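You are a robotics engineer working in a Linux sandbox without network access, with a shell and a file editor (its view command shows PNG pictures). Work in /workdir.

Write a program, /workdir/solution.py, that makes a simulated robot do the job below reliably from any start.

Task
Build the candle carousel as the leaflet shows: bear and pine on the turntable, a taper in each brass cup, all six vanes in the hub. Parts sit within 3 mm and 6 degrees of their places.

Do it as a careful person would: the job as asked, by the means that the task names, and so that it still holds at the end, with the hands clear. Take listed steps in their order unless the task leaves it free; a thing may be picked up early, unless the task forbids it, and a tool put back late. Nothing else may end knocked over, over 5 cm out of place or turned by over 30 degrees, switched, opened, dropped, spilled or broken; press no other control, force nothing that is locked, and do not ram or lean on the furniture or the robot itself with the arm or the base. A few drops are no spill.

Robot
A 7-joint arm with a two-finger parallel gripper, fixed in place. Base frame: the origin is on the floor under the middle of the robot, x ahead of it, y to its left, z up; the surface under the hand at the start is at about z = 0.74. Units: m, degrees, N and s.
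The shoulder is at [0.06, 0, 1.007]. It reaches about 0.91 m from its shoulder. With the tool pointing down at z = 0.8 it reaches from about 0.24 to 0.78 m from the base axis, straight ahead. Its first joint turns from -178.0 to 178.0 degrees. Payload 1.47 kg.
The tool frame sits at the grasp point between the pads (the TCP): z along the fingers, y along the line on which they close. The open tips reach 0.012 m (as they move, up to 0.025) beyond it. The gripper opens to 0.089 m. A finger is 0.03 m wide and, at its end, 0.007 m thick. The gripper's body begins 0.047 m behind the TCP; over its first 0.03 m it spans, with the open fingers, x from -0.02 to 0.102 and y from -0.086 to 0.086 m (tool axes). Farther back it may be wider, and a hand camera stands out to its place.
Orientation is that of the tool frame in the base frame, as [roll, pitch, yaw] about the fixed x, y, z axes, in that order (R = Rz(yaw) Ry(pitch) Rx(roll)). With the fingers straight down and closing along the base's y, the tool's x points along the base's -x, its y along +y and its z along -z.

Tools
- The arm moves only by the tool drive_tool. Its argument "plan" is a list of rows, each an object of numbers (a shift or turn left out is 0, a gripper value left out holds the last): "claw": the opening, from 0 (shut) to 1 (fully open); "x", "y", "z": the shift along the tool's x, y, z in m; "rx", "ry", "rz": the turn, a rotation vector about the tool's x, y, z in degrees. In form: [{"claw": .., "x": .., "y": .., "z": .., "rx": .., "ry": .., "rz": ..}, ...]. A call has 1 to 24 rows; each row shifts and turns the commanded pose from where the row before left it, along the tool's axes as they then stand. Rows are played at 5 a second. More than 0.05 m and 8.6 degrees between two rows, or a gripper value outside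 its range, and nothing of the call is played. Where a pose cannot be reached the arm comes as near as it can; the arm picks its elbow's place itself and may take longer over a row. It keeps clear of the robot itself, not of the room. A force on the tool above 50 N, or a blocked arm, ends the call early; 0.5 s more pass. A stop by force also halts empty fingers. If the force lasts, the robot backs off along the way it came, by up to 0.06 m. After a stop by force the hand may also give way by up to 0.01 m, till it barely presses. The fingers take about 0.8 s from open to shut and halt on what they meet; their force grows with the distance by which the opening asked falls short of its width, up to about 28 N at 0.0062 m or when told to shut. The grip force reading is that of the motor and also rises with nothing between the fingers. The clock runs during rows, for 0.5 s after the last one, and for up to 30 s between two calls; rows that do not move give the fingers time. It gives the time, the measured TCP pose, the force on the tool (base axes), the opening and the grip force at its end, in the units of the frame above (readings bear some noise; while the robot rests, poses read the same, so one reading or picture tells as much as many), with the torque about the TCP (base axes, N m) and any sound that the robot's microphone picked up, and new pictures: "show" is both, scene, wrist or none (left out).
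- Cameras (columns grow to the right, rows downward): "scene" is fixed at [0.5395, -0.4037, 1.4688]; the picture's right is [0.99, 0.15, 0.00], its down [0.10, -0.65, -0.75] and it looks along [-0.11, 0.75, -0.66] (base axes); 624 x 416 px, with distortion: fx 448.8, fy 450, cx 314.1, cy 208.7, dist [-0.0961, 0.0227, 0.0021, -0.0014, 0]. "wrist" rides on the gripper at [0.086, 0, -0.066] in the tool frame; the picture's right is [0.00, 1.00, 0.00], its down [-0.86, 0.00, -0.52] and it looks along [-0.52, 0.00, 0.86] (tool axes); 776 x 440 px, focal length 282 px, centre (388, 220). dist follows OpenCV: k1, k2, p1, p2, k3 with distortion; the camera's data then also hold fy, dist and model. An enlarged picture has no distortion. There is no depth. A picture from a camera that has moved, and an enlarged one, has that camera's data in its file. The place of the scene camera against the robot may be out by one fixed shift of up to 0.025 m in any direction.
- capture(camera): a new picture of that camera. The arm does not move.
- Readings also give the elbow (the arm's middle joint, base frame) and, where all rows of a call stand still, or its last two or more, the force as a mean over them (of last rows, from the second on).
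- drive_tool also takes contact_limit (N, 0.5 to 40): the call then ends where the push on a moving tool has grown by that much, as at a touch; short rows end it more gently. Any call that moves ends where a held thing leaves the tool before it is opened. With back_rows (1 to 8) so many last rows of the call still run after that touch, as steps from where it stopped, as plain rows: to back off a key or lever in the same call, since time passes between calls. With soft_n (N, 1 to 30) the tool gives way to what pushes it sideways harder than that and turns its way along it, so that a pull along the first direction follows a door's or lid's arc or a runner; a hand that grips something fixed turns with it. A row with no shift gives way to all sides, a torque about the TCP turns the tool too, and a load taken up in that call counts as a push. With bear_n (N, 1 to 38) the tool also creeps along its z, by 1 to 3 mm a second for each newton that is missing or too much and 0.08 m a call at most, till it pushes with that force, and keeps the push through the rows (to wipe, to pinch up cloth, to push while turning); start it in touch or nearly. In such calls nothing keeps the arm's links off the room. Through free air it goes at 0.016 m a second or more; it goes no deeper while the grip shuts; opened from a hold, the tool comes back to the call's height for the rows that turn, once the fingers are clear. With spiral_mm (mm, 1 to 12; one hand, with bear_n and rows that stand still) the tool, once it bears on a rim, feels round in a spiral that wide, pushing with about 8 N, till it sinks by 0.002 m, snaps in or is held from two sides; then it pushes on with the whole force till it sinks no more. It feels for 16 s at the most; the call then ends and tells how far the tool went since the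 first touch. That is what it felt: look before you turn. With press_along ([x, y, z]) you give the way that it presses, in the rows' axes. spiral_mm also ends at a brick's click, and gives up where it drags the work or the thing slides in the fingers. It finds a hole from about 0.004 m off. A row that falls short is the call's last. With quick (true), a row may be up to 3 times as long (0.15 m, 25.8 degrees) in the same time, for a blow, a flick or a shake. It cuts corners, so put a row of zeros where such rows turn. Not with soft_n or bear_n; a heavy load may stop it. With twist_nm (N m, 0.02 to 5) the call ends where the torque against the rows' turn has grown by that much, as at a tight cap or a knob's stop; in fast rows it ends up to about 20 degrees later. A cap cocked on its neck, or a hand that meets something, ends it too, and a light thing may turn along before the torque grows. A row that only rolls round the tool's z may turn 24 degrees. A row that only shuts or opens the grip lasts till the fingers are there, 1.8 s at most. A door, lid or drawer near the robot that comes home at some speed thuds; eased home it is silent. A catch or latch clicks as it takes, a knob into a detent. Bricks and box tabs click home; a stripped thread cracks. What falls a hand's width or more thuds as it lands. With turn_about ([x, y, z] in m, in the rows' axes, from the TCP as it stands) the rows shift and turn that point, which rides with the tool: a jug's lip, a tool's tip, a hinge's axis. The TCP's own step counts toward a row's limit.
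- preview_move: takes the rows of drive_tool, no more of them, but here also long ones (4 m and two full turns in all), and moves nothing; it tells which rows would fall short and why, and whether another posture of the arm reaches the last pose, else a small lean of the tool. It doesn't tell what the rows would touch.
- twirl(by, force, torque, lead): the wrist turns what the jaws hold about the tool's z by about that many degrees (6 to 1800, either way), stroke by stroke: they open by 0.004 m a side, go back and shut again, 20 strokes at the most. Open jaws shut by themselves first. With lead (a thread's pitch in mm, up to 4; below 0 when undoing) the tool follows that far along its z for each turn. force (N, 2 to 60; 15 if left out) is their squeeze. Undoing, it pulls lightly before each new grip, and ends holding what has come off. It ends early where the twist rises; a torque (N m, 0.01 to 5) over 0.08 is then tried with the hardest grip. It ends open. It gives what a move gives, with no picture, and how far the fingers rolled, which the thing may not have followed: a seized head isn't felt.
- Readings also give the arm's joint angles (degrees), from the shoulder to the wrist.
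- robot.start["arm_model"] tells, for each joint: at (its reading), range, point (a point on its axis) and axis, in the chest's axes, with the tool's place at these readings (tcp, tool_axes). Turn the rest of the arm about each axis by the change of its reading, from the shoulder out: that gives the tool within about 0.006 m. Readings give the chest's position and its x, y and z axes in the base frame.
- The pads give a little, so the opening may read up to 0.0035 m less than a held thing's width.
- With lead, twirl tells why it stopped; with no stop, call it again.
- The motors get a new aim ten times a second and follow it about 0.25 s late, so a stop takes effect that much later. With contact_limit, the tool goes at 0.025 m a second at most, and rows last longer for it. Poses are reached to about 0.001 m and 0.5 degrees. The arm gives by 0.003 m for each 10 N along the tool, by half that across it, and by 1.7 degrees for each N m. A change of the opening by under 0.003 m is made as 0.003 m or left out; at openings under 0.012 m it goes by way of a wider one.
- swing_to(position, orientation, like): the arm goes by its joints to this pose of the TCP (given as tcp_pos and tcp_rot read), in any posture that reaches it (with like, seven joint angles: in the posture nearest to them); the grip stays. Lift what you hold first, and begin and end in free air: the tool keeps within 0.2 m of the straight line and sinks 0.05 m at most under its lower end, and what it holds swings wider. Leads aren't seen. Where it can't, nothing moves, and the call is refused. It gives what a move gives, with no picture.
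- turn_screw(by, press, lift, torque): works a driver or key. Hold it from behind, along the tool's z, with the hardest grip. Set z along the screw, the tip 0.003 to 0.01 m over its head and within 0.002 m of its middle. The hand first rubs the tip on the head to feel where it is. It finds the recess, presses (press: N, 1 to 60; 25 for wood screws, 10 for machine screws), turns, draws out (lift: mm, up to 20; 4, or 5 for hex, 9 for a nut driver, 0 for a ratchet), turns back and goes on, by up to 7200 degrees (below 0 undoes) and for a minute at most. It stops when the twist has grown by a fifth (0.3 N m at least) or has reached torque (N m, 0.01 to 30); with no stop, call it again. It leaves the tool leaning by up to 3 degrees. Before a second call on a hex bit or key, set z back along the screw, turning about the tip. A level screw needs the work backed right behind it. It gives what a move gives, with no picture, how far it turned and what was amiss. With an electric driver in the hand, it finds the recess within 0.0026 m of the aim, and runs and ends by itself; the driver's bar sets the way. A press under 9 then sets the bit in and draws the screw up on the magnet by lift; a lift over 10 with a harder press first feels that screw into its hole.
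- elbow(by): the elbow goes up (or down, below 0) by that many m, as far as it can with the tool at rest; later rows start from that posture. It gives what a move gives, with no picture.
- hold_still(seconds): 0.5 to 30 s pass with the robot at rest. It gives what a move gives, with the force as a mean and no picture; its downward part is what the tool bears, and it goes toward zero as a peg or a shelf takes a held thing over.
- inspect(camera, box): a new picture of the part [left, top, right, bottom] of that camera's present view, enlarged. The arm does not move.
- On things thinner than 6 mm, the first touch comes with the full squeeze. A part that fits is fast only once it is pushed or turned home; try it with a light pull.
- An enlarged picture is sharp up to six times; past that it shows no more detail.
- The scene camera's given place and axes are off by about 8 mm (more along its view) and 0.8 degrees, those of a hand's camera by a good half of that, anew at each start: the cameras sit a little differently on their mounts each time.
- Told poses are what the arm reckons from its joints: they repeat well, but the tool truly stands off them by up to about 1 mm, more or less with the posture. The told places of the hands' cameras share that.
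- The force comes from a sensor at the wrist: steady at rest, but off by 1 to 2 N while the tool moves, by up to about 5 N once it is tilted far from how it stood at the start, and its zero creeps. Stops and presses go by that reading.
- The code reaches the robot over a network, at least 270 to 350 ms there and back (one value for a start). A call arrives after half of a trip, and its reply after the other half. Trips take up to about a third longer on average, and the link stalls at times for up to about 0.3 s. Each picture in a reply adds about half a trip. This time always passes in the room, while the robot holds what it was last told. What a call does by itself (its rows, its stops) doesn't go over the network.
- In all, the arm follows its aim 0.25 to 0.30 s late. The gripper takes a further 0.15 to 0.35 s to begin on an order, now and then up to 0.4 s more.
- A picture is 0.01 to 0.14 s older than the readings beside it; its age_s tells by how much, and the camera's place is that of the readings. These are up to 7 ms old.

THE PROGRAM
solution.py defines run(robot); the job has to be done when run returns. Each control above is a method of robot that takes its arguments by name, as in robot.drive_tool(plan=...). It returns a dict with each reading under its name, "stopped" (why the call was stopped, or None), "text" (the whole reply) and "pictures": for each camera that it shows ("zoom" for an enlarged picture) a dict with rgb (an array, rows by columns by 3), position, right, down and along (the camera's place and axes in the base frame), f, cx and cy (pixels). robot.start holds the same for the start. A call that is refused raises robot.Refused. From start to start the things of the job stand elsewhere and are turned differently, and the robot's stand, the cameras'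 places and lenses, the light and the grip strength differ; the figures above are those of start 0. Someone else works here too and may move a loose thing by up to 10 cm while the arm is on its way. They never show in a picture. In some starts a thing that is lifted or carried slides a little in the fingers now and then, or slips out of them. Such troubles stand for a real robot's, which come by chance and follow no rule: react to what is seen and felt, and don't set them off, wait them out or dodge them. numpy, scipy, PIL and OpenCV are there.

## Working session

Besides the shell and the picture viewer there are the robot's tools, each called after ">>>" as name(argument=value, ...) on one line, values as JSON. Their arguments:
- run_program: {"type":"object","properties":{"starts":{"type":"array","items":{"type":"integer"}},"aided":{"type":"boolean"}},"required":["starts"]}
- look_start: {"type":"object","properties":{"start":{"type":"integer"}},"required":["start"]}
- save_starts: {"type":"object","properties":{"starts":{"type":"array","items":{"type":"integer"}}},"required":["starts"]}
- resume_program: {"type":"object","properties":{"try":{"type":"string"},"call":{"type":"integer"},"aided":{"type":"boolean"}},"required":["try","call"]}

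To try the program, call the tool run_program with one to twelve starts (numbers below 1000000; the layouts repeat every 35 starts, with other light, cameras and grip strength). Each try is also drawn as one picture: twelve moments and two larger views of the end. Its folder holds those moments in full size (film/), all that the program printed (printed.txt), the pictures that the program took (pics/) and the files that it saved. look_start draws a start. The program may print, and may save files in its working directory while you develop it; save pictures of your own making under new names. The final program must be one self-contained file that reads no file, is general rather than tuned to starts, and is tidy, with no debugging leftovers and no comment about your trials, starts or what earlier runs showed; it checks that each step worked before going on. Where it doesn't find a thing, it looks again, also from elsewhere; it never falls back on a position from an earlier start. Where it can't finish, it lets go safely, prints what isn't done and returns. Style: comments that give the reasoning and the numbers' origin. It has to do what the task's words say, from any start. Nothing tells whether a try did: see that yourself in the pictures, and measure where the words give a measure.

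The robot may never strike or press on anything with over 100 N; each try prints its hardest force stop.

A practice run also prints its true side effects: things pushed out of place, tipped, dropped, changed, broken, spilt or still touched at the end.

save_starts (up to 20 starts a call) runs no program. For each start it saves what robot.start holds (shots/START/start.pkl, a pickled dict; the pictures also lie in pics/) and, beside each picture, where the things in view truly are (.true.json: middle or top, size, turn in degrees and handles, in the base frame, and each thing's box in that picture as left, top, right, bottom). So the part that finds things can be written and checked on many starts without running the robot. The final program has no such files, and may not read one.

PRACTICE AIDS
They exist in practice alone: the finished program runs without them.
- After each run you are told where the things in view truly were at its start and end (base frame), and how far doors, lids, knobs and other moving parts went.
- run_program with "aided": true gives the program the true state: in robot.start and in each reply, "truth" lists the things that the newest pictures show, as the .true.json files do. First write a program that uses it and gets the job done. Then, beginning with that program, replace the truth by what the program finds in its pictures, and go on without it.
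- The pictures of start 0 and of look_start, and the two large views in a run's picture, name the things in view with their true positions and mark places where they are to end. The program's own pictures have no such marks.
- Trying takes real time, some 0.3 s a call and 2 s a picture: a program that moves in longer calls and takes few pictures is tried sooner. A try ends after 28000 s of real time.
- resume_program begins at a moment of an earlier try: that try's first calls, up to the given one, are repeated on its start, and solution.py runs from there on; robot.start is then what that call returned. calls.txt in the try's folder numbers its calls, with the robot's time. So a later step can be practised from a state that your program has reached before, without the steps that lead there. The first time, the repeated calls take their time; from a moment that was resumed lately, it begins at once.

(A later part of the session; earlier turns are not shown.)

>>> run_program(starts=[377,381,384,366,368,353,354,355,356,357,359,362])

```text
start 377: the program ran to its end; ended at 1159 s after 575 calls; force stops 0; side effects: none; picture: runs/029_start377/film.png
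truly, at the start (base frame, m): carousel base middle [0.4, 0.383, 0.779], turned -133.0 degrees; carousel turntable middle [-0.032, 0.589, 0.815], turned 48.0 degrees; fretwork bear middle [0.241, 0.547, 0.762], turned 135.0 degrees; fretwork pine middle [0.153, 0.542, 0.774], turned -22.0 degrees; beeswax taper middle [0.638, -0.011, 0.788], turned -46.0 degrees; beeswax taper middle [0.678, 0.027, 0.788], turned -46.0 degrees; beeswax taper middle [0.717, 0.066, 0.788], turned -46.0 degrees; vane hub middle [0.58, 0.094, 0.749], turned 5.0 degrees; carousel vane middle [0.22, 0.305, 0.747], turned 2.0 degrees; carousel vane middle [0.107, 0.491, 0.747], turned -49.0 degrees; carousel vane middle [0.052, 0.713, 0.747], turned 161.0 degrees; carousel vane middle [0.717, 0.27, 0.747], turned -33.0 degrees; carousel vane middle [0.456, 0.145, 0.763], turned -45.0 degrees; carousel vane middle [0.564, 0.314, 0.747], turned 54.0 degrees; vane holder middle [0.428, 0.173, 0.752], turned -45.0 degrees; vane holder middle [0.173, 0.428, 0.752], turned 135.0 degrees
truly, at the end (base frame, m): carousel base middle [0.4, 0.383, 0.779], turned -133.0 degrees; carousel turntable middle [0.399, 0.382, 0.843], turned 140.0 degrees; fretwork bear middle [0.371, 0.41, 0.796], turned 51.0 degrees; fretwork pine middle [0.43, 0.357, 0.808], turned -129.0 degrees; beeswax taper middle [0.467, 0.319, 0.807], turned -57.0 degrees; beeswax taper middle [0.422, 0.474, 0.807], turned 60.0 degrees; beeswax taper middle [0.309, 0.357, 0.807], turned -179.0 degrees; vane hub middle [0.399, 0.383, 0.912], turned 19.0 degrees; carousel vane middle [0.466, 0.406, 0.921], turned 19.0 degrees; carousel vane middle [0.453, 0.336, 0.921], turned -41.0 degrees; carousel vane middle [0.346, 0.429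, 0.921], turned 139.0 degrees; carousel vane middle [0.332, 0.359, 0.921], turned -161.0 degrees; carousel vane middle [0.386, 0.313, 0.921], turned -101.0 degrees; carousel vane middle [0.413, 0.452, 0.921], turned 79.0 degrees; vane holder middle [0.428, 0.173, 0.752], turned -45.0 degrees; carousel leaflet middle [0.572, 0.571, 0.873], turned -49.0 degrees
The carousel is built.

start 381: the program ran to its end; ended at 1082 s after 564 calls; force stops 0; side effects: none; picture: runs/029_start381/film.png
truly, at the start (base frame, m): carousel base middle [0.295, 0.303, 0.779], turned -46.0 degrees; carousel turntable middle [-0.054, 0.605, 0.815], turned 105.0 degrees; fretwork bear middle [0.289, 0.72, 0.762], turned 1.0 degrees; fretwork pine middle [0.048, 0.759, 0.774], turned 162.0 degrees; beeswax taper middle [0.525, -0.033, 0.788], turned -47.0 degrees; beeswax taper middle [0.565, 0.004, 0.788], turned -47.0 degrees; beeswax taper middle [0.605, 0.041, 0.788], turned -47.0 degrees; vane hub middle [0.781, 0.012, 0.749], turned 46.0 degrees; carousel vane middle [0.056, 0.468, 0.747], turned -17.0 degrees; carousel vane middle [0.315, 0.509, 0.747], turned 125.0 degrees; carousel vane middle [0.16, 0.557, 0.747], turned -145.0 degrees; carousel vane middle [0.458, 0.096, 0.751], turned 52.0 degrees; carousel vane middle [0.743, 0.188, 0.747], turned 104.0 degrees; carousel vane middle [0.551, 0.28, 0.747], turned 71.0 degrees; vane holder middle [0.442, 0.148, 0.752], turned -79.0 degrees; carousel leaflet middle [0.564, 0.592, 0.873], turned -59.0 degrees
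truly, at the end (base frame, m): carousel base middle [0.295, 0.303, 0.779], turned -46.0 degrees; carousel turntable middle [0.295, 0.302, 0.843], turned -37.0 degrees; fretwork bear middle [0.324, 0.276, 0.796], turned -128.0 degrees; fretwork pine middle [0.264, 0.326, 0.808], turned -126.0 degrees; beeswax taper middle [0.318, 0.211, 0.807], turned -2.0 degrees; beeswax taper middle [0.363, 0.368, 0.807], turned -148.0 degrees; beeswax taper middle [0.205, 0.328, 0.807], turned -94.0 degrees; vane hub middle [0.295, 0.302, 0.912], turned -98.0 degrees; carousel vane middle [0.306, 0.373, 0.921], turned 82.0 degrees; carousel vane middle [0.285, 0.232, 0.921], turned -98.0 degrees; carousel vane middle [0.24, 0.346, 0.921], turned 142.0 degrees; carousel vane middle [0.351, 0.259, 0.921], turned -38.0 degrees; carousel vane middle [0.23, 0.275, 0.921], turned -158.0 degrees; carousel vane middle [0.361, 0.329, 0.921], turned 22.0 degrees; vane holder middle [0.173, 0.428, 0.752], turned 135.0 degrees; carousel leaflet middle [0.564, 0.592, 0.873], turned -59.0 degrees
The carousel is built.

start 384: the program ran to its end; ended at 1264 s after 696 calls; force stops 0; side effects: none; picture: runs/029_start384/film.png
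truly, at the start (base frame, m): carousel base middle [0.3, 0.281, 0.779], turned 48.0 degrees; carousel turntable middle [0.057, 0.566, 0.815], turned 138.0 degrees; fretwork bear middle [-0.02, 0.646, 0.762], turned -3.0 degrees; fretwork pine middle [0.329, 0.609, 0.774], turned -3.0 degrees; beeswax taper middle [0.549, -0.066, 0.788], turned -52.0 degrees; beeswax taper middle [0.592, -0.032, 0.788], turned -52.0 degrees; beeswax taper middle [0.635, 0.002, 0.788], turned -52.0 degrees; vane hub middle [0.593, 0.36, 0.749], turned 137.0 degrees; carousel vane middle [0.193, 0.638, 0.747], turned 70.0 degrees; carousel vane middle [0.172, 0.47, 0.763], turned 129.0 degrees; carousel vane middle [0.374, 0.504, 0.747], turned -101.0 degrees; carousel vane middle [0.478, 0.347, 0.747], turned 150.0 degrees; carousel vane middle [0.503, 0.115, 0.751], turned -141.0 degrees; carousel vane middle [0.667, 0.204, 0.747], turned 83.0 degrees; vane holder middle [0.197, 0.439, 0.752], turned 129.0 degrees; carousel leaflet middle [0.506, 0.652, 0.873], turned -47.0 degrees
truly, at the end (base frame, m): carousel base middle [0.298, 0.282, 0.779], turned 48.0 degrees; carousel turntable middle [0.297, 0.282, 0.843], turned 171.0 degrees; fretwork bear middle [0.259, 0.291, 0.796], turned 80.0 degrees; fretwork pine middle [0.337, 0.276, 0.808], turned 80.0 degrees; beeswax taper middle [0.229, 0.345, 0.807], turned -3.0 degrees; beeswax taper middle [0.277, 0.189, 0.807], turned -5.0 degrees; beeswax taper middle [0.387, 0.309, 0.807], turned 133.0 degrees; vane hub middle [0.297, 0.282, 0.912], turned 137.0 degrees; carousel vane middle [0.229, 0.262, 0.921], turned -163.0 degrees; carousel vane middle [0.349, 0.233, 0.921], turned -43.0 degrees; carousel vane middle [0.281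, 0.213, 0.921], turned -103.0 degrees; carousel vane middle [0.246, 0.331, 0.921], turned 137.0 degrees; carousel vane middle [0.314, 0.351, 0.921], turned 77.0 degrees; carousel vane middle [0.365, 0.302, 0.921], turned 17.0 degrees; vane holder middle [0.196, 0.44, 0.752], turned 129.0 degrees; carousel leaflet middle [0.506, 0.652, 0.873], turned -47.0 degrees
The carousel is built.

start 366: the program ran to its end; ended at 1199 s after 617 calls; force stops 0; side effects: none; picture: runs/029_start366/film.png
truly, at the start (base frame, m): carousel base middle [0.472, 0.315, 0.779], turned -46.0 degrees; carousel turntable middle [0.291, 0.775, 0.815], turned 96.0 degrees; fretwork bear middle [0.221, 0.61, 0.762], turned 27.0 degrees; fretwork pine middle [0.463, 0.534, 0.774], turned 107.0 degrees; beeswax taper middle [0.726, 0.052, 0.788], turned -42.0 degrees; beeswax taper middle [0.764, 0.092, 0.788], turned -42.0 degrees; beeswax taper middle [0.801, 0.133, 0.788], turned -42.0 degrees; vane hub middle [0.766, 0.324, 0.749], turned 116.0 degrees; carousel vane middle [0.231, 0.427, 0.763], turned 130.0 degrees; carousel vane middle [0.281, 0.469, 0.763], turned 130.0 degrees; carousel vane middle [0.331, 0.51, 0.763], turned 130.0 degrees; carousel vane middle [0.535, 0.088, 0.749], turned 7.0 degrees; carousel vane middle [0.713, 0.248, 0.747], turned -69.0 degrees; carousel vane middle [0.64, 0.154, 0.749], turned -147.0 degrees; vane holder middle [0.307, 0.438, 0.752], turned 130.0 degrees
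truly, at the end (base frame, m): carousel base middle [0.523, 0.327, 0.779], turned -54.0 degrees; carousel turntable middle [0.523, 0.327, 0.843], turned -51.0 degrees; fretwork bear middle [0.501, 0.36, 0.796], turned 40.0 degrees; fretwork pine middle [0.548, 0.296, 0.808], turned -141.0 degrees; beeswax taper middle [0.437, 0.365, 0.807], turned -67.0 degrees; beeswax taper middle [0.599, 0.381, 0.807], turned 24.0 degrees; beeswax taper middle [0.532, 0.234, 0.807], turned 113.0 degrees; vane hub middle [0.523, 0.327, 0.912], turned 125.0 degrees; carousel vane middle [0.554, 0.391, 0.921], turned 65.0 degrees; carousel vane middle [0.564, 0.269, 0.921], turned -55.0 degrees; carousel vane middle [0.453, 0.321, 0.921], turned -175.0 degrees; carousel vane middle [0.493, 0.263, 0.921], turned -115.0 degrees; carousel vane middle [0.483, 0.385, 0.921], turned 125.0 degrees; carousel vane middle [0.594, 0.333, 0.921], turned 5.0 degrees; vane holder middle [0.306, 0.438, 0.752], turned 130.0 degrees; vane holder middle [0.58, 0.167, 0.752], turned -47.0 degrees
The carousel is built.

start 368: the program ran to its end; ended at 1106 s after 554 calls; force stops 0; side effects: none; picture: runs/029_start368/film.png
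truly, at the start (base frame, m): carousel base middle [0.438, 0.358, 0.779], turned -43.0 degrees; carousel turntable middle [0.107, 0.672, 0.815], turned 115.0 degrees; fretwork bear middle [0.309, 0.658, 0.762], turned 75.0 degrees; fretwork pine middle [0.24, 0.741, 0.774], turned 1.0 degrees; beeswax taper middle [0.681, 0.055, 0.788], turned -48.0 degrees; beeswax taper middle [0.722, 0.092, 0.788], turned -48.0 degrees; beeswax taper middle [0.763, 0.129, 0.788], turned -48.0 degrees; vane hub middle [0.777, -0.051, 0.749], turned 88.0 degrees; carousel vane middle [0.185, 0.428, 0.763], turned 141.0 degrees; carousel vane middle [0.226, 0.479, 0.763], turned 141.0 degrees; carousel vane middle [0.352, 0.553, 0.747], turned 146.0 degrees; carousel vane middle [0.516, 0.134, 0.763], turned -45.0 degrees; carousel vane middle [0.642, 0.167, 0.747], turned -43.0 degrees; carousel vane middle [0.647, 0.309, 0.747], turned 18.0 degrees; vane holder middle [0.257, 0.454, 0.752], turned 141.0 degrees; vane holder middle [0.534, 0.208, 0.752], turned -45.0 degrees
truly, at the end (base frame, m): carousel base middle [0.438, 0.358, 0.779], turned -43.0 degrees; carousel turntable middle [0.438, 0.358, 0.843], turned -45.0 degrees; fretwork bear middle [0.463, 0.327, 0.796], turned -137.0 degrees; fretwork pine middle [0.41, 0.385, 0.808], turned 45.0 degrees; beeswax taper middle [0.465, 0.268, 0.807], turned 57.0 degrees; beeswax taper middle [0.503, 0.426, 0.807], turned 29.0 degrees; beeswax taper middle [0.347, 0.379, 0.807], turned 149.0 degrees; vane hub middle [0.438, 0.357, 0.912], turned 131.0 degrees; carousel vane middle [0.391, 0.411, 0.921], turned 131.0 degrees; carousel vane middle [0.485, 0.304, 0.921], turned -49.0 degrees; carousel vane middle [0.369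, 0.344, 0.921], turned -169.0 degrees; carousel vane middle [0.508, 0.371, 0.921], turned 11.0 degrees; carousel vane middle [0.461, 0.424, 0.921], turned 71.0 degrees; carousel vane middle [0.415, 0.29, 0.921], turned -109.0 degrees; vane holder middle [0.257, 0.454, 0.752], turned 141.0 degrees; vane holder middle [0.534, 0.208, 0.752], turned -45.0 degrees
The carousel is built.

start 353: the program ran to its end; ended at 1082 s after 562 calls; force stops 0; side effects: none; picture: runs/029_start353/film.png
truly, at the start (base frame, m): carousel base middle [0.435, 0.204, 0.779], turned -137.0 degrees; carousel turntable middle [0.125, 0.496, 0.815], turned 92.0 degrees; fretwork bear middle [0.488, 0.483, 0.762], turned 134.0 degrees; fretwork pine middle [0.303, 0.447, 0.774], turned 24.0 degrees; beeswax taper middle [0.712, -0.129, 0.788], turned -50.0 degrees; beeswax taper middle [0.755, -0.094, 0.788], turned -50.0 degrees; beeswax taper middle [0.797, -0.059, 0.788], turned -50.0 degrees; vane hub middle [0.817, 0.179, 0.749], turned 58.0 degrees; carousel vane middle [0.263, 0.336, 0.747], turned 104.0 degrees; carousel vane middle [0.236, 0.596, 0.747], turned 126.0 degrees; carousel vane middle [0.545, 0.337, 0.747], turned 151.0 degrees; carousel vane middle [0.559, -0.006, 0.763], turned -55.0 degrees; carousel vane middle [0.612, 0.031, 0.763], turned -55.0 degrees; carousel vane middle [0.671, 0.227, 0.747], turned 173.0 degrees; vane holder middle [0.589, 0.063, 0.752], turned -55.0 degrees; candle block middle [0.755, -0.094, 0.751], turned 40.0 degrees
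truly, at the end (base frame, m): carousel base middle [0.436, 0.204, 0.779], turned -137.0 degrees; carousel turntable middle [0.436, 0.204, 0.843], turned 120.0 degrees; fretwork bear middle [0.452, 0.168, 0.796], turned -151.0 degrees; fretwork pine middle [0.417, 0.238, 0.808], turned 31.0 degrees; beeswax taper middle [0.463, 0.294, 0.807], turned -73.0 degrees; beeswax taper middle [0.499, 0.136, 0.807], turned -101.0 degrees; beeswax taper middle [0.345, 0.183, 0.807], turned 112.0 degrees; vane hub middle [0.436, 0.204, 0.912], turned 61.0 degrees; carousel vane middle [0.4, 0.266, 0.921], turned 121.0 degrees; carousel vane middle [0.401, 0.142, 0.921], turned -119.0 degrees; carousel vane middle [0.507, 0.205, 0.921], turned 1.0 degrees; carousel vane middle [0.471, 0.143, 0.921], turned -59.0 degrees; carousel vane middle [0.365, 0.204, 0.921], turned -179.0 degrees; carousel vane middle [0.47, 0.266, 0.921], turned 61.0 degrees; vane holder middle [0.589, 0.064, 0.752], turned -55.0 degrees; vane holder middle [0.355, 0.377, 0.752], turned 141.0 degrees
The carousel is built.

start 354: the program ran to its end; ended at 1250 s after 610 calls; force stops 0; side effects: none; picture: runs/029_start354/film.png
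truly, at the start (base frame, m): carousel base middle [0.407, 0.01, 0.779], turned -87.0 degrees; carousel turntable middle [0.29, 0.511, 0.815], turned 8.0 degrees; fretwork bear middle [0.546, 0.462, 0.762], turned -18.0 degrees; fretwork pine middle [0.426, 0.423, 0.774], turned 102.0 degrees; beeswax taper middle [0.309, -0.461, 0.788], turned -80.0 degrees; beeswax taper middle [0.363, -0.452, 0.788], turned -80.0 degrees; beeswax taper middle [0.417, -0.442, 0.788], turned -80.0 degrees; vane hub middle [0.414, -0.354, 0.749], turned -3.0 degrees; carousel vane middle [0.465, 0.268, 0.751], turned -121.0 degrees; carousel vane middle [0.326, 0.218, 0.756], turned -160.0 degrees; carousel vane middle [0.587, 0.368, 0.747], turned 5.0 degrees; carousel vane middle [0.317, -0.284, 0.747], turned -81.0 degrees; carousel vane middle [0.592, -0.159, 0.747], turned -90.0 degrees; carousel vane middle [0.46, -0.237, 0.751], turned 114.0 degrees; vane holder middle [0.379, 0.199, 0.752], turned 93.0 degrees; carousel leaflet middle [0.734, 0.073, 0.873], turned -90.0 degrees
truly, at the end (base frame, m): carousel base middle [0.407, 0.01, 0.779], turned -87.0 degrees; carousel turntable middle [0.407, 0.01, 0.843], turned -87.0 degrees; fretwork bear middle [0.405, -0.029, 0.796], turned -179.0 degrees; fretwork pine middle [0.405, 0.049, 0.808], turned 3.0 degrees; beeswax taper middle [0.5, 0.014, 0.807], turned 14.0 degrees; beeswax taper middle [0.363, -0.073, 0.807], turned -28.0 degrees; beeswax taper middle [0.356, 0.088, 0.807], turned -18.0 degrees; vane hub middle [0.406, 0.01, 0.912], turned -30.0 degrees; carousel vane middle [0.406, 0.081, 0.921], turned 90.0 degrees; carousel vane middle [0.345, -0.025, 0.921], turned -150.0 degrees; carousel vane middle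 [0.345, 0.046, 0.921], turned 150.0 degrees; carousel vane middle [0.468, -0.025, 0.921], turned -30.0 degrees; carousel vane middle [0.406, -0.061, 0.921], turned -90.0 degrees; carousel vane middle [0.468, 0.046, 0.921], turned 30.0 degrees; vane holder middle [0.388, -0.177, 0.752], turned -97.0 degrees; carousel leaflet middle [0.734, 0.073, 0.873], turned -90.0 degrees
The carousel is built.

start 355: the program ran to its end; ended at 1189 s after 596 calls; force stops 0; side effects: none; picture: runs/029_start355/film.png
truly, at the start (base frame, m): carousel base middle [0.513, 0.307, 0.779], turned -46.0 degrees; carousel turntable middle [0.127, 0.559, 0.815], turned -40.0 degrees; fretwork bear middle [0.287, 0.623, 0.762], turned -38.0 degrees; fretwork pine middle [0.277, 0.538, 0.774], turned 92.0 degrees; beeswax taper middle [0.742, -0.063, 0.788], turned -45.0 degrees; beeswax taper middle [0.781, -0.024, 0.788], turned -45.0 degrees; beeswax taper middle [0.82, 0.014, 0.788], turned -45.0 degrees; vane hub middle [0.923, -0.015, 0.749], turned -125.0 degrees; carousel vane middle [0.248, 0.418, 0.747], turned -154.0 degrees; carousel vane middle [0.479, 0.515, 0.747], turned 45.0 degrees; carousel vane middle [0.421, 0.561, 0.747], turned 49.0 degrees; carousel vane middle [0.638, 0.013, 0.747], turned -62.0 degrees; carousel vane middle [0.628, 0.13, 0.763], turned -43.0 degrees; carousel vane middle [0.765, 0.144, 0.747], turned -32.0 degrees; vane holder middle [0.599, 0.157, 0.752], turned -43.0 degrees; vane holder middle [0.35, 0.393, 0.752], turned 135.0 degrees
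truly, at the end (base frame, m): carousel base middle [0.513, 0.307, 0.779], turned -46.0 degrees; carousel turntable middle [0.513, 0.307, 0.843], turned 122.0 degrees; fretwork bear middle [0.53, 0.271, 0.796], turned -148.0 degrees; fretwork pine middle [0.492, 0.341, 0.808], turned 35.0 degrees; beeswax taper middle [0.536, 0.216, 0.807], turned -119.0 degrees; beeswax taper middle [0.581, 0.372, 0.807], turned -33.0 degrees; beeswax taper middle [0.423, 0.332, 0.807], turned 174.0 degrees; vane hub middle [0.512, 0.306, 0.912], turned -176.0 degrees; carousel vane middle [0.481, 0.243, 0.921], turned -116.0 degrees; carousel vane middle [0.544, 0.37, 0.921], turned 64.0 degrees; carousel vane middle [0.442, 0.302, 0.921], turned -176.0 degrees; carousel vane middle [0.552, 0.248, 0.921], turned -56.0 degrees; carousel vane middle [0.583, 0.311, 0.921], turned 4.0 degrees; carousel vane middle [0.473, 0.365, 0.921], turned 124.0 degrees; vane holder middle [0.35, 0.393, 0.752], turned 135.0 degrees; vane holder middle [0.599, 0.157, 0.752], turned -43.0 degrees
The carousel is built.

start 356: the program ran to its end; ended at 1004 s after 545 calls; force stops 0; side effects: none; picture: runs/029_start356/film.png
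truly, at the start (base frame, m): carousel base middle [0.392, 0.259, 0.779], turned -41.0 degrees; carousel turntable middle [0.249, 0.647, 0.815], turned 48.0 degrees; fretwork bear middle [0.356, 0.527, 0.762], turned -59.0 degrees; fretwork pine middle [0.416, 0.464, 0.774], turned -33.0 degrees; beeswax taper middle [0.617, -0.073, 0.788], turned -68.0 degrees; beeswax taper middle [0.668, -0.052, 0.788], turned -68.0 degrees; beeswax taper middle [0.719, -0.032, 0.788], turned -68.0 degrees; vane hub middle [0.632, 0.185, 0.749], turned 143.0 degrees; carousel vane middle [0.084, 0.398, 0.747], turned 133.0 degrees; carousel vane middle [0.297, 0.502, 0.747], turned -48.0 degrees; carousel vane middle [0.244, 0.41, 0.763], turned 135.0 degrees; carousel vane middle [0.488, 0.026, 0.763], turned -38.0 degrees; carousel vane middle [0.528, 0.077, 0.763], turned -38.0 degrees; carousel vane middle [0.784, 0.088, 0.747], turned -15.0 degrees; vane holder middle [0.226, 0.336, 0.752], turned 135.0 degrees; vane holder middle [0.497, 0.101, 0.752], turned -38.0 degrees
truly, at the end (base frame, m): carousel base middle [0.392, 0.259, 0.779], turned -41.0 degrees; carousel turntable middle [0.392, 0.26, 0.843], turned 129.0 degrees; fretwork bear middle [0.414, 0.226, 0.796], turned -142.0 degrees; fretwork pine middle [0.367, 0.29, 0.808], turned 38.0 degrees; beeswax taper middle [0.453, 0.331, 0.807], turned 129.0 degrees; beeswax taper middle [0.299, 0.277, 0.807], turned -141.0 degrees; beeswax taper middle [0.423, 0.17, 0.807], turned -50.0 degrees; vane hub middle [0.392, 0.26, 0.912], turned 128.0 degrees; carousel vane middle [0.365, 0.194, 0.921], turned -112.0 degrees; carousel vane middle [0.419, 0.325, 0.921], turned 68.0 degrees; carousel vane middle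 [0.322, 0.251, 0.921], turned -173.0 degrees; carousel vane middle [0.435, 0.204, 0.921], turned -52.0 degrees; carousel vane middle [0.349, 0.316, 0.921], turned 128.0 degrees; carousel vane middle [0.462, 0.269, 0.921], turned 7.0 degrees; vane holder middle [0.496, 0.1, 0.752], turned -38.0 degrees; carousel leaflet middle [0.67, 0.439, 0.873], turned -54.0 degrees
The carousel is built.

start 357: the program ran to its end; ended at 1214 s after 589 calls; force stops 0; side effects: none; picture: runs/029_start357/film.png
truly, at the start (base frame, m): carousel base middle [0.334, 0.207, 0.779], turned 49.0 degrees; fretwork bear middle [0.329, 0.586, 0.762], turned 105.0 degrees; fretwork pine middle [0.377, 0.525, 0.774], turned -72.0 degrees; beeswax taper middle [0.688, -0.012, 0.788], turned -67.0 degrees; beeswax taper middle [0.738, 0.01, 0.788], turned -67.0 degrees; beeswax taper middle [0.789, 0.031, 0.788], turned -67.0 degrees; vane hub middle [0.602, -0.057, 0.749], turned -27.0 degrees; carousel vane middle [0.13, 0.425, 0.747], turned 20.0 degrees; carousel vane middle [0.206, 0.751, 0.747], turned 72.0 degrees; carousel vane middle [0.289, 0.425, 0.751], turned -161.0 degrees; carousel vane middle [0.468, 0.007, 0.763], turned -49.0 degrees; carousel vane middle [0.702, 0.159, 0.747], turned -7.0 degrees; carousel vane middle [0.617, 0.249, 0.747], turned -94.0 degrees; vane holder middle [0.492, 0.079, 0.752], turned -49.0 degrees; candle block middle [0.738, 0.01, 0.751], turned 23.0 degrees; vane holder middle [0.243, 0.358, 0.752], turned 135.0 degrees
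truly, at the end (base frame, m): carousel base middle [0.334, 0.207, 0.779], turned 49.0 degrees; carousel turntable middle [0.335, 0.207, 0.843], turned -56.0 degrees; fretwork bear middle [0.353, 0.172, 0.796], turned -144.0 degrees; fretwork pine middle [0.313, 0.24, 0.808], turned 34.0 degrees; beeswax taper middle [0.423, 0.238, 0.807], turned -108.0 degrees; beeswax taper middle [0.317, 0.115, 0.807], turned 104.0 degrees; beeswax taper middle [0.263, 0.268, 0.807], turned -171.0 degrees; vane hub middle [0.334, 0.207, 0.912], turned -112.0 degrees; carousel vane middle [0.361, 0.273, 0.921], turned 68.0 degrees; carousel vane middle [0.309, 0.141, 0.921], turned -112.0 degrees; carousel vane middle [0.405, 0.217, 0.921], turned 9.0 degrees; carousel vane middle [0.378, 0.151, 0.921], turned -52.0 degrees; carousel vane middle [0.264, 0.196, 0.921], turned -171.0 degrees; carousel vane middle [0.29, 0.262, 0.921], turned 128.0 degrees; vane holder middle [0.243, 0.357, 0.752], turned 135.0 degrees
The carousel is built.

start 359: the program ran to its end; ended at 1371 s after 689 calls; force stops 0; side effects: none; picture: runs/029_start359/film.png
truly, at the start (base frame, m): carousel base middle [0.38, 0.37, 0.779], turned -46.0 degrees; carousel turntable middle [0.004, 0.707, 0.815], turned 113.0 degrees; fretwork bear middle [0.16, 0.576, 0.762], turned 173.0 degrees; fretwork pine middle [0.455, 0.526, 0.774], turned 66.0 degrees; beeswax taper middle [0.671, 0.073, 0.788], turned -54.0 degrees; beeswax taper middle [0.716, 0.105, 0.788], turned -54.0 degrees; beeswax taper middle [0.76, 0.138, 0.788], turned -54.0 degrees; vane hub middle [0.541, 0.029, 0.749], turned -54.0 degrees; carousel vane middle [0.264, 0.259, 0.747], turned -53.0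 degrees; carousel vane middle [0.225, 0.492, 0.757], turned -121.0 degrees; carousel vane middle [0.131, 0.82, 0.747], turned 123.0 degrees; carousel vane middle [0.442, 0.117, 0.749], turned -8.0 degrees; carousel vane middle [0.524, 0.198, 0.751], turned 167.0 degrees; carousel vane middle [0.59, 0.298, 0.747], turned 124.0 degrees; vane holder middle [0.463, 0.208, 0.752], turned -45.0 degrees
truly, at the end (base frame, m): carousel base middle [0.38, 0.37, 0.779], turned -47.0 degrees; carousel turntable middle [0.38, 0.369, 0.843], turned -43.0 degrees; fretwork bear middle [0.407, 0.34, 0.796], turned -135.0 degrees; fretwork pine middle [0.352, 0.396, 0.808], turned 47.0 degrees; beeswax taper middle [0.29, 0.396, 0.807], turned 79.0 degrees; beeswax taper middle [0.449, 0.434, 0.807], turned -133.0 degrees; beeswax taper middle [0.403, 0.278, 0.807], turned 173.0 degrees; vane hub middle [0.381, 0.369, 0.912], turned -99.0 degrees; carousel vane middle [0.369, 0.299, 0.921], turned -99.0 degrees; carousel vane middle [0.447, 0.394, 0.921], turned 21.0 degrees; carousel vane middle [0.392, 0.439, 0.921], turned 81.0 degrees; carousel vane middle [0.436, 0.324, 0.921], turned -39.0 degrees; carousel vane middle [0.326, 0.414, 0.921], turned 141.0 degrees; carousel vane middle [0.314, 0.344, 0.921], turned -159.0 degrees; vane holder middle [0.464, 0.21, 0.752], turned -45.0 degrees; vane holder middle [0.22, 0.457, 0.752], turned 131.0 degrees
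The carousel is built.

start 362: the program ran to its end; ended at 1407 s after 731 calls; force stops 0; side effects: none; picture: runs/029_start362/film.png
truly, at the start (base frame, m): carousel base middle [0.486, 0.338, 0.779], turned 135.0 degrees; carousel turntable middle [0.107, 0.535, 0.815], turned 130.0 degrees; fretwork bear middle [0.127, 0.684, 0.762], turned 166.0 degrees; fretwork pine middle [0.263, 0.673, 0.774], turned -74.0 degrees; beeswax taper middle [0.678, -0.109, 0.788], turned -40.0 degrees; beeswax taper middle [0.713, -0.067, 0.788], turned -40.0 degrees; beeswax taper middle [0.748, -0.024, 0.788], turned -40.0 degrees; vane hub middle [0.601, -0.025, 0.749], turned -42.0 degrees; carousel vane middle [0.259, 0.408, 0.763], turned 135.0 degrees; carousel vane middle [0.305, 0.454, 0.763], turned 135.0 degrees; carousel vane middle [0.313, 0.587, 0.747], turned -30.0 degrees; carousel vane middle [0.425, 0.098, 0.754], turned 90.0 degrees; carousel vane middle [0.642, 0.223, 0.747], turned 103.0 degrees; carousel vane middle [0.656, 0.061, 0.747], turned -35.0 degrees; vane holder middle [0.534, 0.138, 0.752], turned -45.0 degrees; vane holder middle [0.333, 0.426, 0.752], turned 135.0 degrees
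truly, at the end (base frame, m): carousel base middle [0.486, 0.338, 0.779], turned 135.0 degrees; carousel turntable middle [0.486, 0.338, 0.843], turned -59.0 degrees; fretwork bear middle [0.469, 0.373, 0.796], turned 32.0 degrees; fretwork pine middle [0.506, 0.304, 0.808], turned 31.0 degrees; beeswax taper middle [0.577, 0.313, 0.807], turned -177.0 degrees; beeswax taper middle [0.461, 0.429, 0.807], turned -175.0 degrees; beeswax taper middle [0.419, 0.272, 0.807], turned 43.0 degrees; vane hub middle [0.486, 0.337, 0.912], turned -53.0 degrees; carousel vane middle [0.556, 0.346, 0.921], turned 7.0 degrees; carousel vane middle [0.443, 0.394, 0.921], turned 127.0 degrees; carousel vane middle [0.416, 0.328, 0.921], turned -173.0 degrees; carousel vane middle [0.513, 0.403, 0.921], turned 67.0 degrees; carousel vane middle [0.529, 0.281, 0.921], turned -53.0 degrees; carousel vane middle [0.459, 0.272, 0.921], turned -113.0 degrees; vane holder middle [0.534, 0.138, 0.752], turned -45.0 degrees; vane holder middle [0.332, 0.426, 0.752], turned 135.0 degrees
The carousel is built.
```

```bash
cd /workdir && cat dev/sm.sh && dev/sm.sh 029; ls runs/029_start377 | head; cat dev/acc.py
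```

```text
#!/bin/sh
# sm.sh NNN : one summary per try of that batch
for d in /workdir/runs/$1_*; do f=$d/log.txt
echo "${d##*_start}: ins $(grep -c '^  insert' $f) low $(grep -c lowered $f) relays $(grep -c '^  put_down' $f) $(grep -E 'PRINT|Traceback' $f | sed -e 's/PRINT //; s/Setback: //; s/ t [0-9.]* call /@/; s/the //g' | head -${2:-7} | tr '\n' ';')"
done
353: ins 13 low 17 relays 1 The carousel is built.@562;
354: ins 13 low 15 relays 1 The carousel is built.@610;
355: ins 13 low 14 relays 2 The carousel is built.@596;
356: ins 13 low 13 relays 0 The carousel is built.@545;
357: ins 13 low 13 relays 0 there is no place to look from.@50;The carousel is built.@589;
359: ins 14 low 21 relays 3 taper does not go into its seat.@358;The carousel is built.@689;
362: ins 14 low 14 relays 3 fingers did not shut on bear.@97;vane slipped out of fingers.@666;The carousel is built.@731;
366: ins 13 low 13 relays 2 base did not stand still while camera was measured against it.@44;The carousel is built.@617;
368: ins 13 low 13 relays 1 The carousel is built.@554;
377: ins 13 low 13 relays 2 The carousel is built.@575;
381: ins 13 low 13 relays 0 a vane is no longer where it was.@419;The carousel is built.@564;
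384: ins 14 low 22 relays 2 seat of pine has moved.@207;fingers did not shut on vane.@629;The carousel is built.@696;
calls.txt
film
film.png
log.txt
pics
printed.txt
shots.pkl
solution.py
# acc.py batch.. : true end errors of the figures against the turntable (aided runs), and the program's own measure
from ov import *
for d in sorted(sum((glob.glob(f'/workdir/runs/{b}_*') for b in sys.argv[1:]),[])):
    A=pickle.load(open(d+'/shots.pkl','rb')); L=open(d+'/log.txt').read()
    if 'carousel is built' not in L: continue
    out=[]
    for name,per in (('bear',360),('pine',180)):
        E=[]
        for s in A:
            f=[t for t in s['truth'] if name in t['name']]; tt=[t for t in s['truth'] if 'turntable' in t['name']]
            if f and tt and any(n==name and p for n,T,p in s['things']):
                v=np.subtract(f[0]['centre'],tt[0]['centre']); ring=tt[0]['yaw']+180*(abs(wrap(np.degrees(np.arctan2(v[1],v[0]))-tt[0]['yaw']))>90)
                E.append(wrap(f[0]['yaw']-(ring-90),per))
        s=A[-1]; T={n:T for n,T,p in s['things']}; own=wrap(heading(inv(T['turntable'])@T[name])+90,180)
        out.append(f"{name} {np.mean(E[:3]):4.1f} {np.mean(E[-12:]):4.1f} own {own:4.1f}")
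    print(d.split('/')[-1].replace('_start',' '),' | '.join(out))
```

View /workdir/runs/029_start362/film.png

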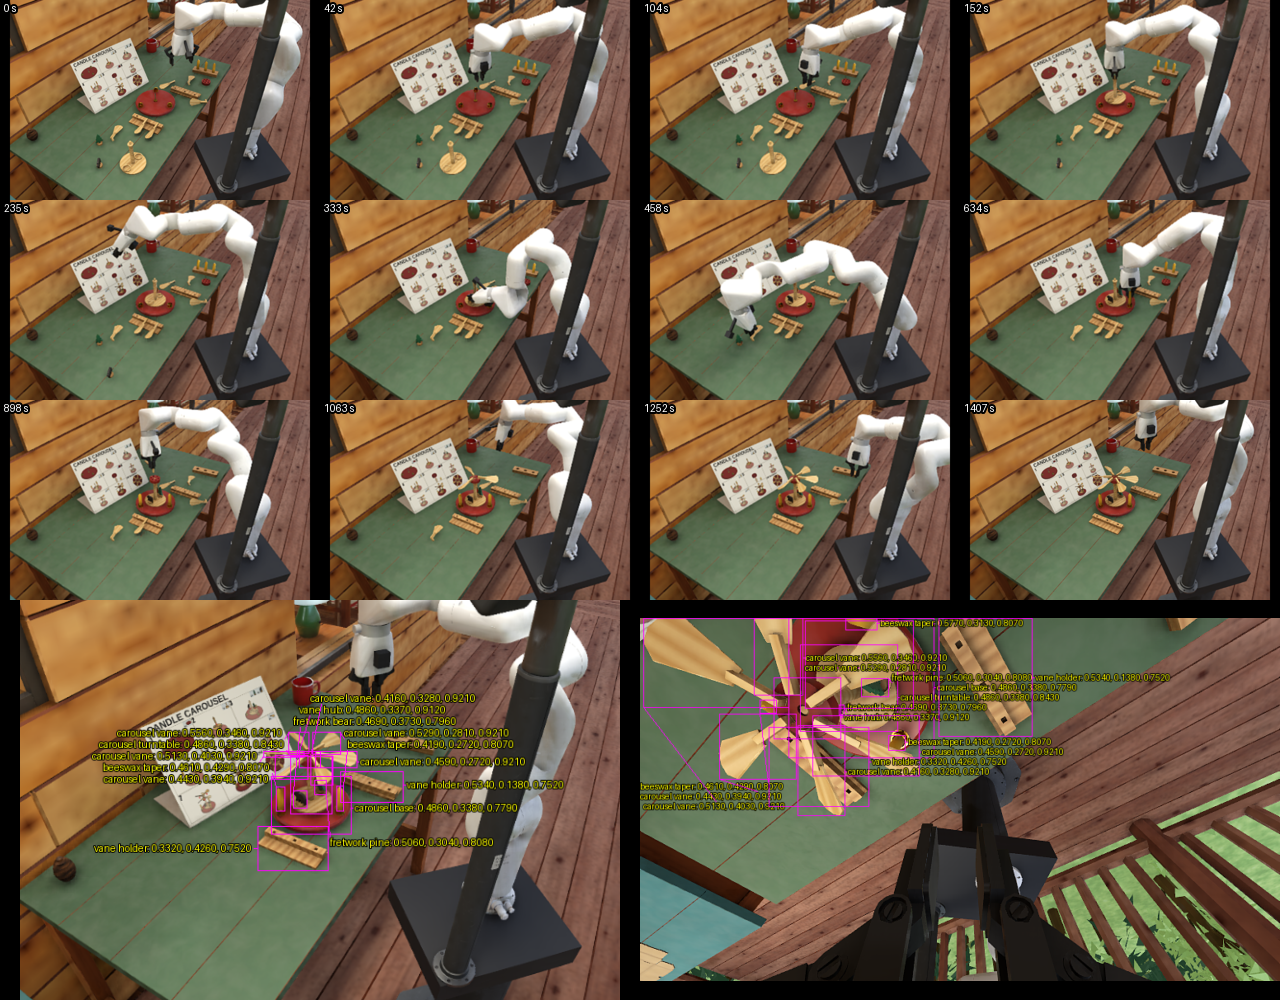

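```bash
cd /workdir && cat dev/lg.sh; grep -n -B14 -A3 'no place to look' runs/029_start357/log.txt | cut -c1-230; echo ------; grep -n -B16 -A2 'did not shut' runs/029_start362/log.txt | cut -c1-260
```

```text
#!/bin/sh
# lg.sh run from_regex to_regex : condensed log
grep -v '^      #' /workdir/runs/$1/log.txt | sed -n "/${2:-.}/,/${3:-ZZZZ}/p" | sed -e 's/  */ /g' -e 's/\[ /[/g' -e 's/ 0\.[0-9]s$//' -e 's/-0\.0\([],]\)/0\1/g' -e 's/\.0\([],]\)/\1/g' -e 's/vs expected//' -e 's/TRUTH/T/' -e 's/, /,/g' | cut -c1-${W:-150}
53-    search vane effort0 +0 4s []
54-    search vane effort2 +0 10s []
55-      #40 swing t103.7 n0 [0.3559, 0.2558, 0.9455] [179.7, 10.2, -113.3] w0.0196 F[0.1, -0.2, 0.1] q[37, -20, 2, 143, 8, 48, 147] ''
56-      #41 swing t105.2 n0 [0.3553, 0.2559, 0.8525] [179.8, 10.1, -113.1] w0.0196 F[0.1, -0.5, -0.2] q[37, -9, 2, 151, 10, 30, 144] ''
57-      #42 inspect [27, 0, 730, 398]
58-      #43 swing t107.4 n0 [0.3551, 0.2557, 0.9221] [179.9, 10.2, -113.1] w0.0196 F[-0.4, 0.1, -0.3] q[36, -18, 3, 146, 8, 44, 146] ''
59-      #44 swing t110.0 n0 [0.3228, 0.217, 0.9192] [-180.0, 3.2, -37.7] w0.0196 F[-0.1, -0.1, -0.3] q[38, -21, 0, 146, 4, 56, 74] ''
60-      #45 swing t112.5 n0 [0.2915, 0.1743, 0.9219] [-179.8, 9.9, 37.3] w0.0196 F[0.0, -0.1, -0.2] q[37, -24, 0, 147, 0, 68, 0] ''
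61-      #46 swing t113.9 n0 [0.2919, 0.1745, 0.8527] [-179.8, 10.1, 37.1] w0.0196 F[0.1, -0.7, -0.2] q[37, -17, 0, 153, 0, 54, 0] ''
62-      #47 inspect [31, 0, 732, 397]
63-      #48 swing t115.9 n0 [0.2913, 0.174, 0.8717] [-179.8, 9.9, 37.1] w0.0196 F[0.2, -0.3, -0.2] q[37, -20, 0, 152, 0, 58, 0] ''
64-      #49 swing t119.0 n0 [0.3687, 0.2845, 0.8967] [180.0, 9.8, 157.0] w0.0196 F[-0.1, -0.1, -0.5] q[49, -6, -3, 137, -13, 46, -102] ''
65-      #50 inspect [0, 0, 538, 305]
66-  calibrated near [2.2, 1.4, 4.6] [0.1, -0.0, 0.1]
67:PRINT Setback: there is no place to look from. t 119.0 call 50
68-      #51 swing t122.0 n0 [0.3912, 0.3045, 1.1004] [179.7, 0.2, 144.2] w0.0196 F[0.1, -0.2, -0.2] q[47, -6, -4, 101, 0, 84, -101] ''
69-      #52 drive t123.4 n2 [0.3912, 0.3044, 1.0999] [179.8, 0.1, 144.2] w0.0196 F[0.0, -0.2, -0.4] q[47, -6, -4, 101, 0, 84, -101] ''
70-SURVEY t 123.4
------
127-      #86 inspect [313, 177, 459, 260]
128-    refit bear s0.76 seen3.1/4 moved [ 0.4 -0.3 -0.2] 0.1deg   0.1s
129-    plan bear cost 10.1 6.5s grasp [-12.6, 0.0, 51.1] [180.0, -50.0, 0.0] w8.0 seat [462.1, 369.2, 773.7] [-0.0, 0.1, 38.1]
130-  take
131-      #87 drive t187.7 n2 [0.0987, 0.6872, 0.8554] [-179.8, 9.8, 174.4] w0.015 F[0.3, 0.2, -0.3] q[89, 54, 2, 55, -11, 73, -81] ''
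132-      #88 swing t189.1 n0 [0.0976, 0.6872, 0.9141] [-179.9, 9.8, 174.4] w0.015 F[0.3, 0.1, 0.0] q[89, 53, 2, 47, -11, 81, -82] ''
133-      #89 swing t190.7 n0 [0.1277, 0.6662, 0.8839] [-173.8, -19.7, 170.0] w0.015 F[0.3, -0.2, -0.6] q[77, 54, 1, 50, 19, 84, -97] ''
134-      #90 swing t192.2 n0 [0.1753, 0.6724, 0.9135] [179.8, -49.9, 165.9] w0.015 F[-0.1, -0.5, 0.1] q[62, 55, 6, 54, 44, 84, -110] ''
135-      #91 swing t194.1 n0 [0.1761, 0.673, 0.841] [-179.9, -50.0, 165.8] w0.015 F[0.1, -0.1, -0.7] q[62, 61, 8, 55, 43, 79, -115] ''
136-      #92 inspect [310, 199, 459, 283]
137-    refit bear s0.78 seen3.6/5 moved [ 0.  -0.  -0.1] 0.0deg   0.1s
138-      #93 drive t196.0 n2 [0.1769, 0.6721, 0.8205] [-179.9, -50.0, 165.8] w0.015 F[0.3, -0.1, -0.4] q[61, 63, 8, 55, 43, 78, -116] ''
139-      #94 drive t199.8 n11 [0.1429, 0.6808, 0.7908] [-179.9, -50.0, 165.8] w0.015 F[0.4, -0.3, -0.6] q[64, 64, 9, 58, 44, 73, -117] ''
140-      #95 drive t201.4 n2 [0.1429, 0.6808, 0.7909] [-179.9, -50.0, 165.8] w0.0 F[0.1, 0.1, -0.5] q[64, 64, 9, 58, 44, 73, -117] ''
141-      #96 drive t203.1 n2 [0.143, 0.6809, 0.7909] [-179.9, -50.0, 165.8] w0.016 F[0.5, 0.1, -0.6] q[64, 64, 9, 58, 44, 73, -117] ''
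142-      #97 drive t205.5 n7 [0.1773, 0.6717, 0.8396] [-179.9, -50.0, 165.8] w0.016 F[0.2, 0.0, -0.3] q[61, 61, 9, 56, 42, 78, -114] ''
143:PRINT Setback: the fingers did not shut on the bear. t 205.5 call 97
144-      #98 swing t206.6 n0 [0.1779, 0.672, 0.861] [-179.8, -50.0, 165.7] w0.016 F[0.4, 0.2, -0.6] q[60, 59, 9, 55, 42, 80, -113] ''
145-      #99 swing t208.9 n0 [0.1373, 0.4429, 1.1006] [180.0, -0.1, -165.6] w0.016 F[0.2, -0.3, -0.2] q[73, -5, 7, 101, 1, 84, -115] ''
```

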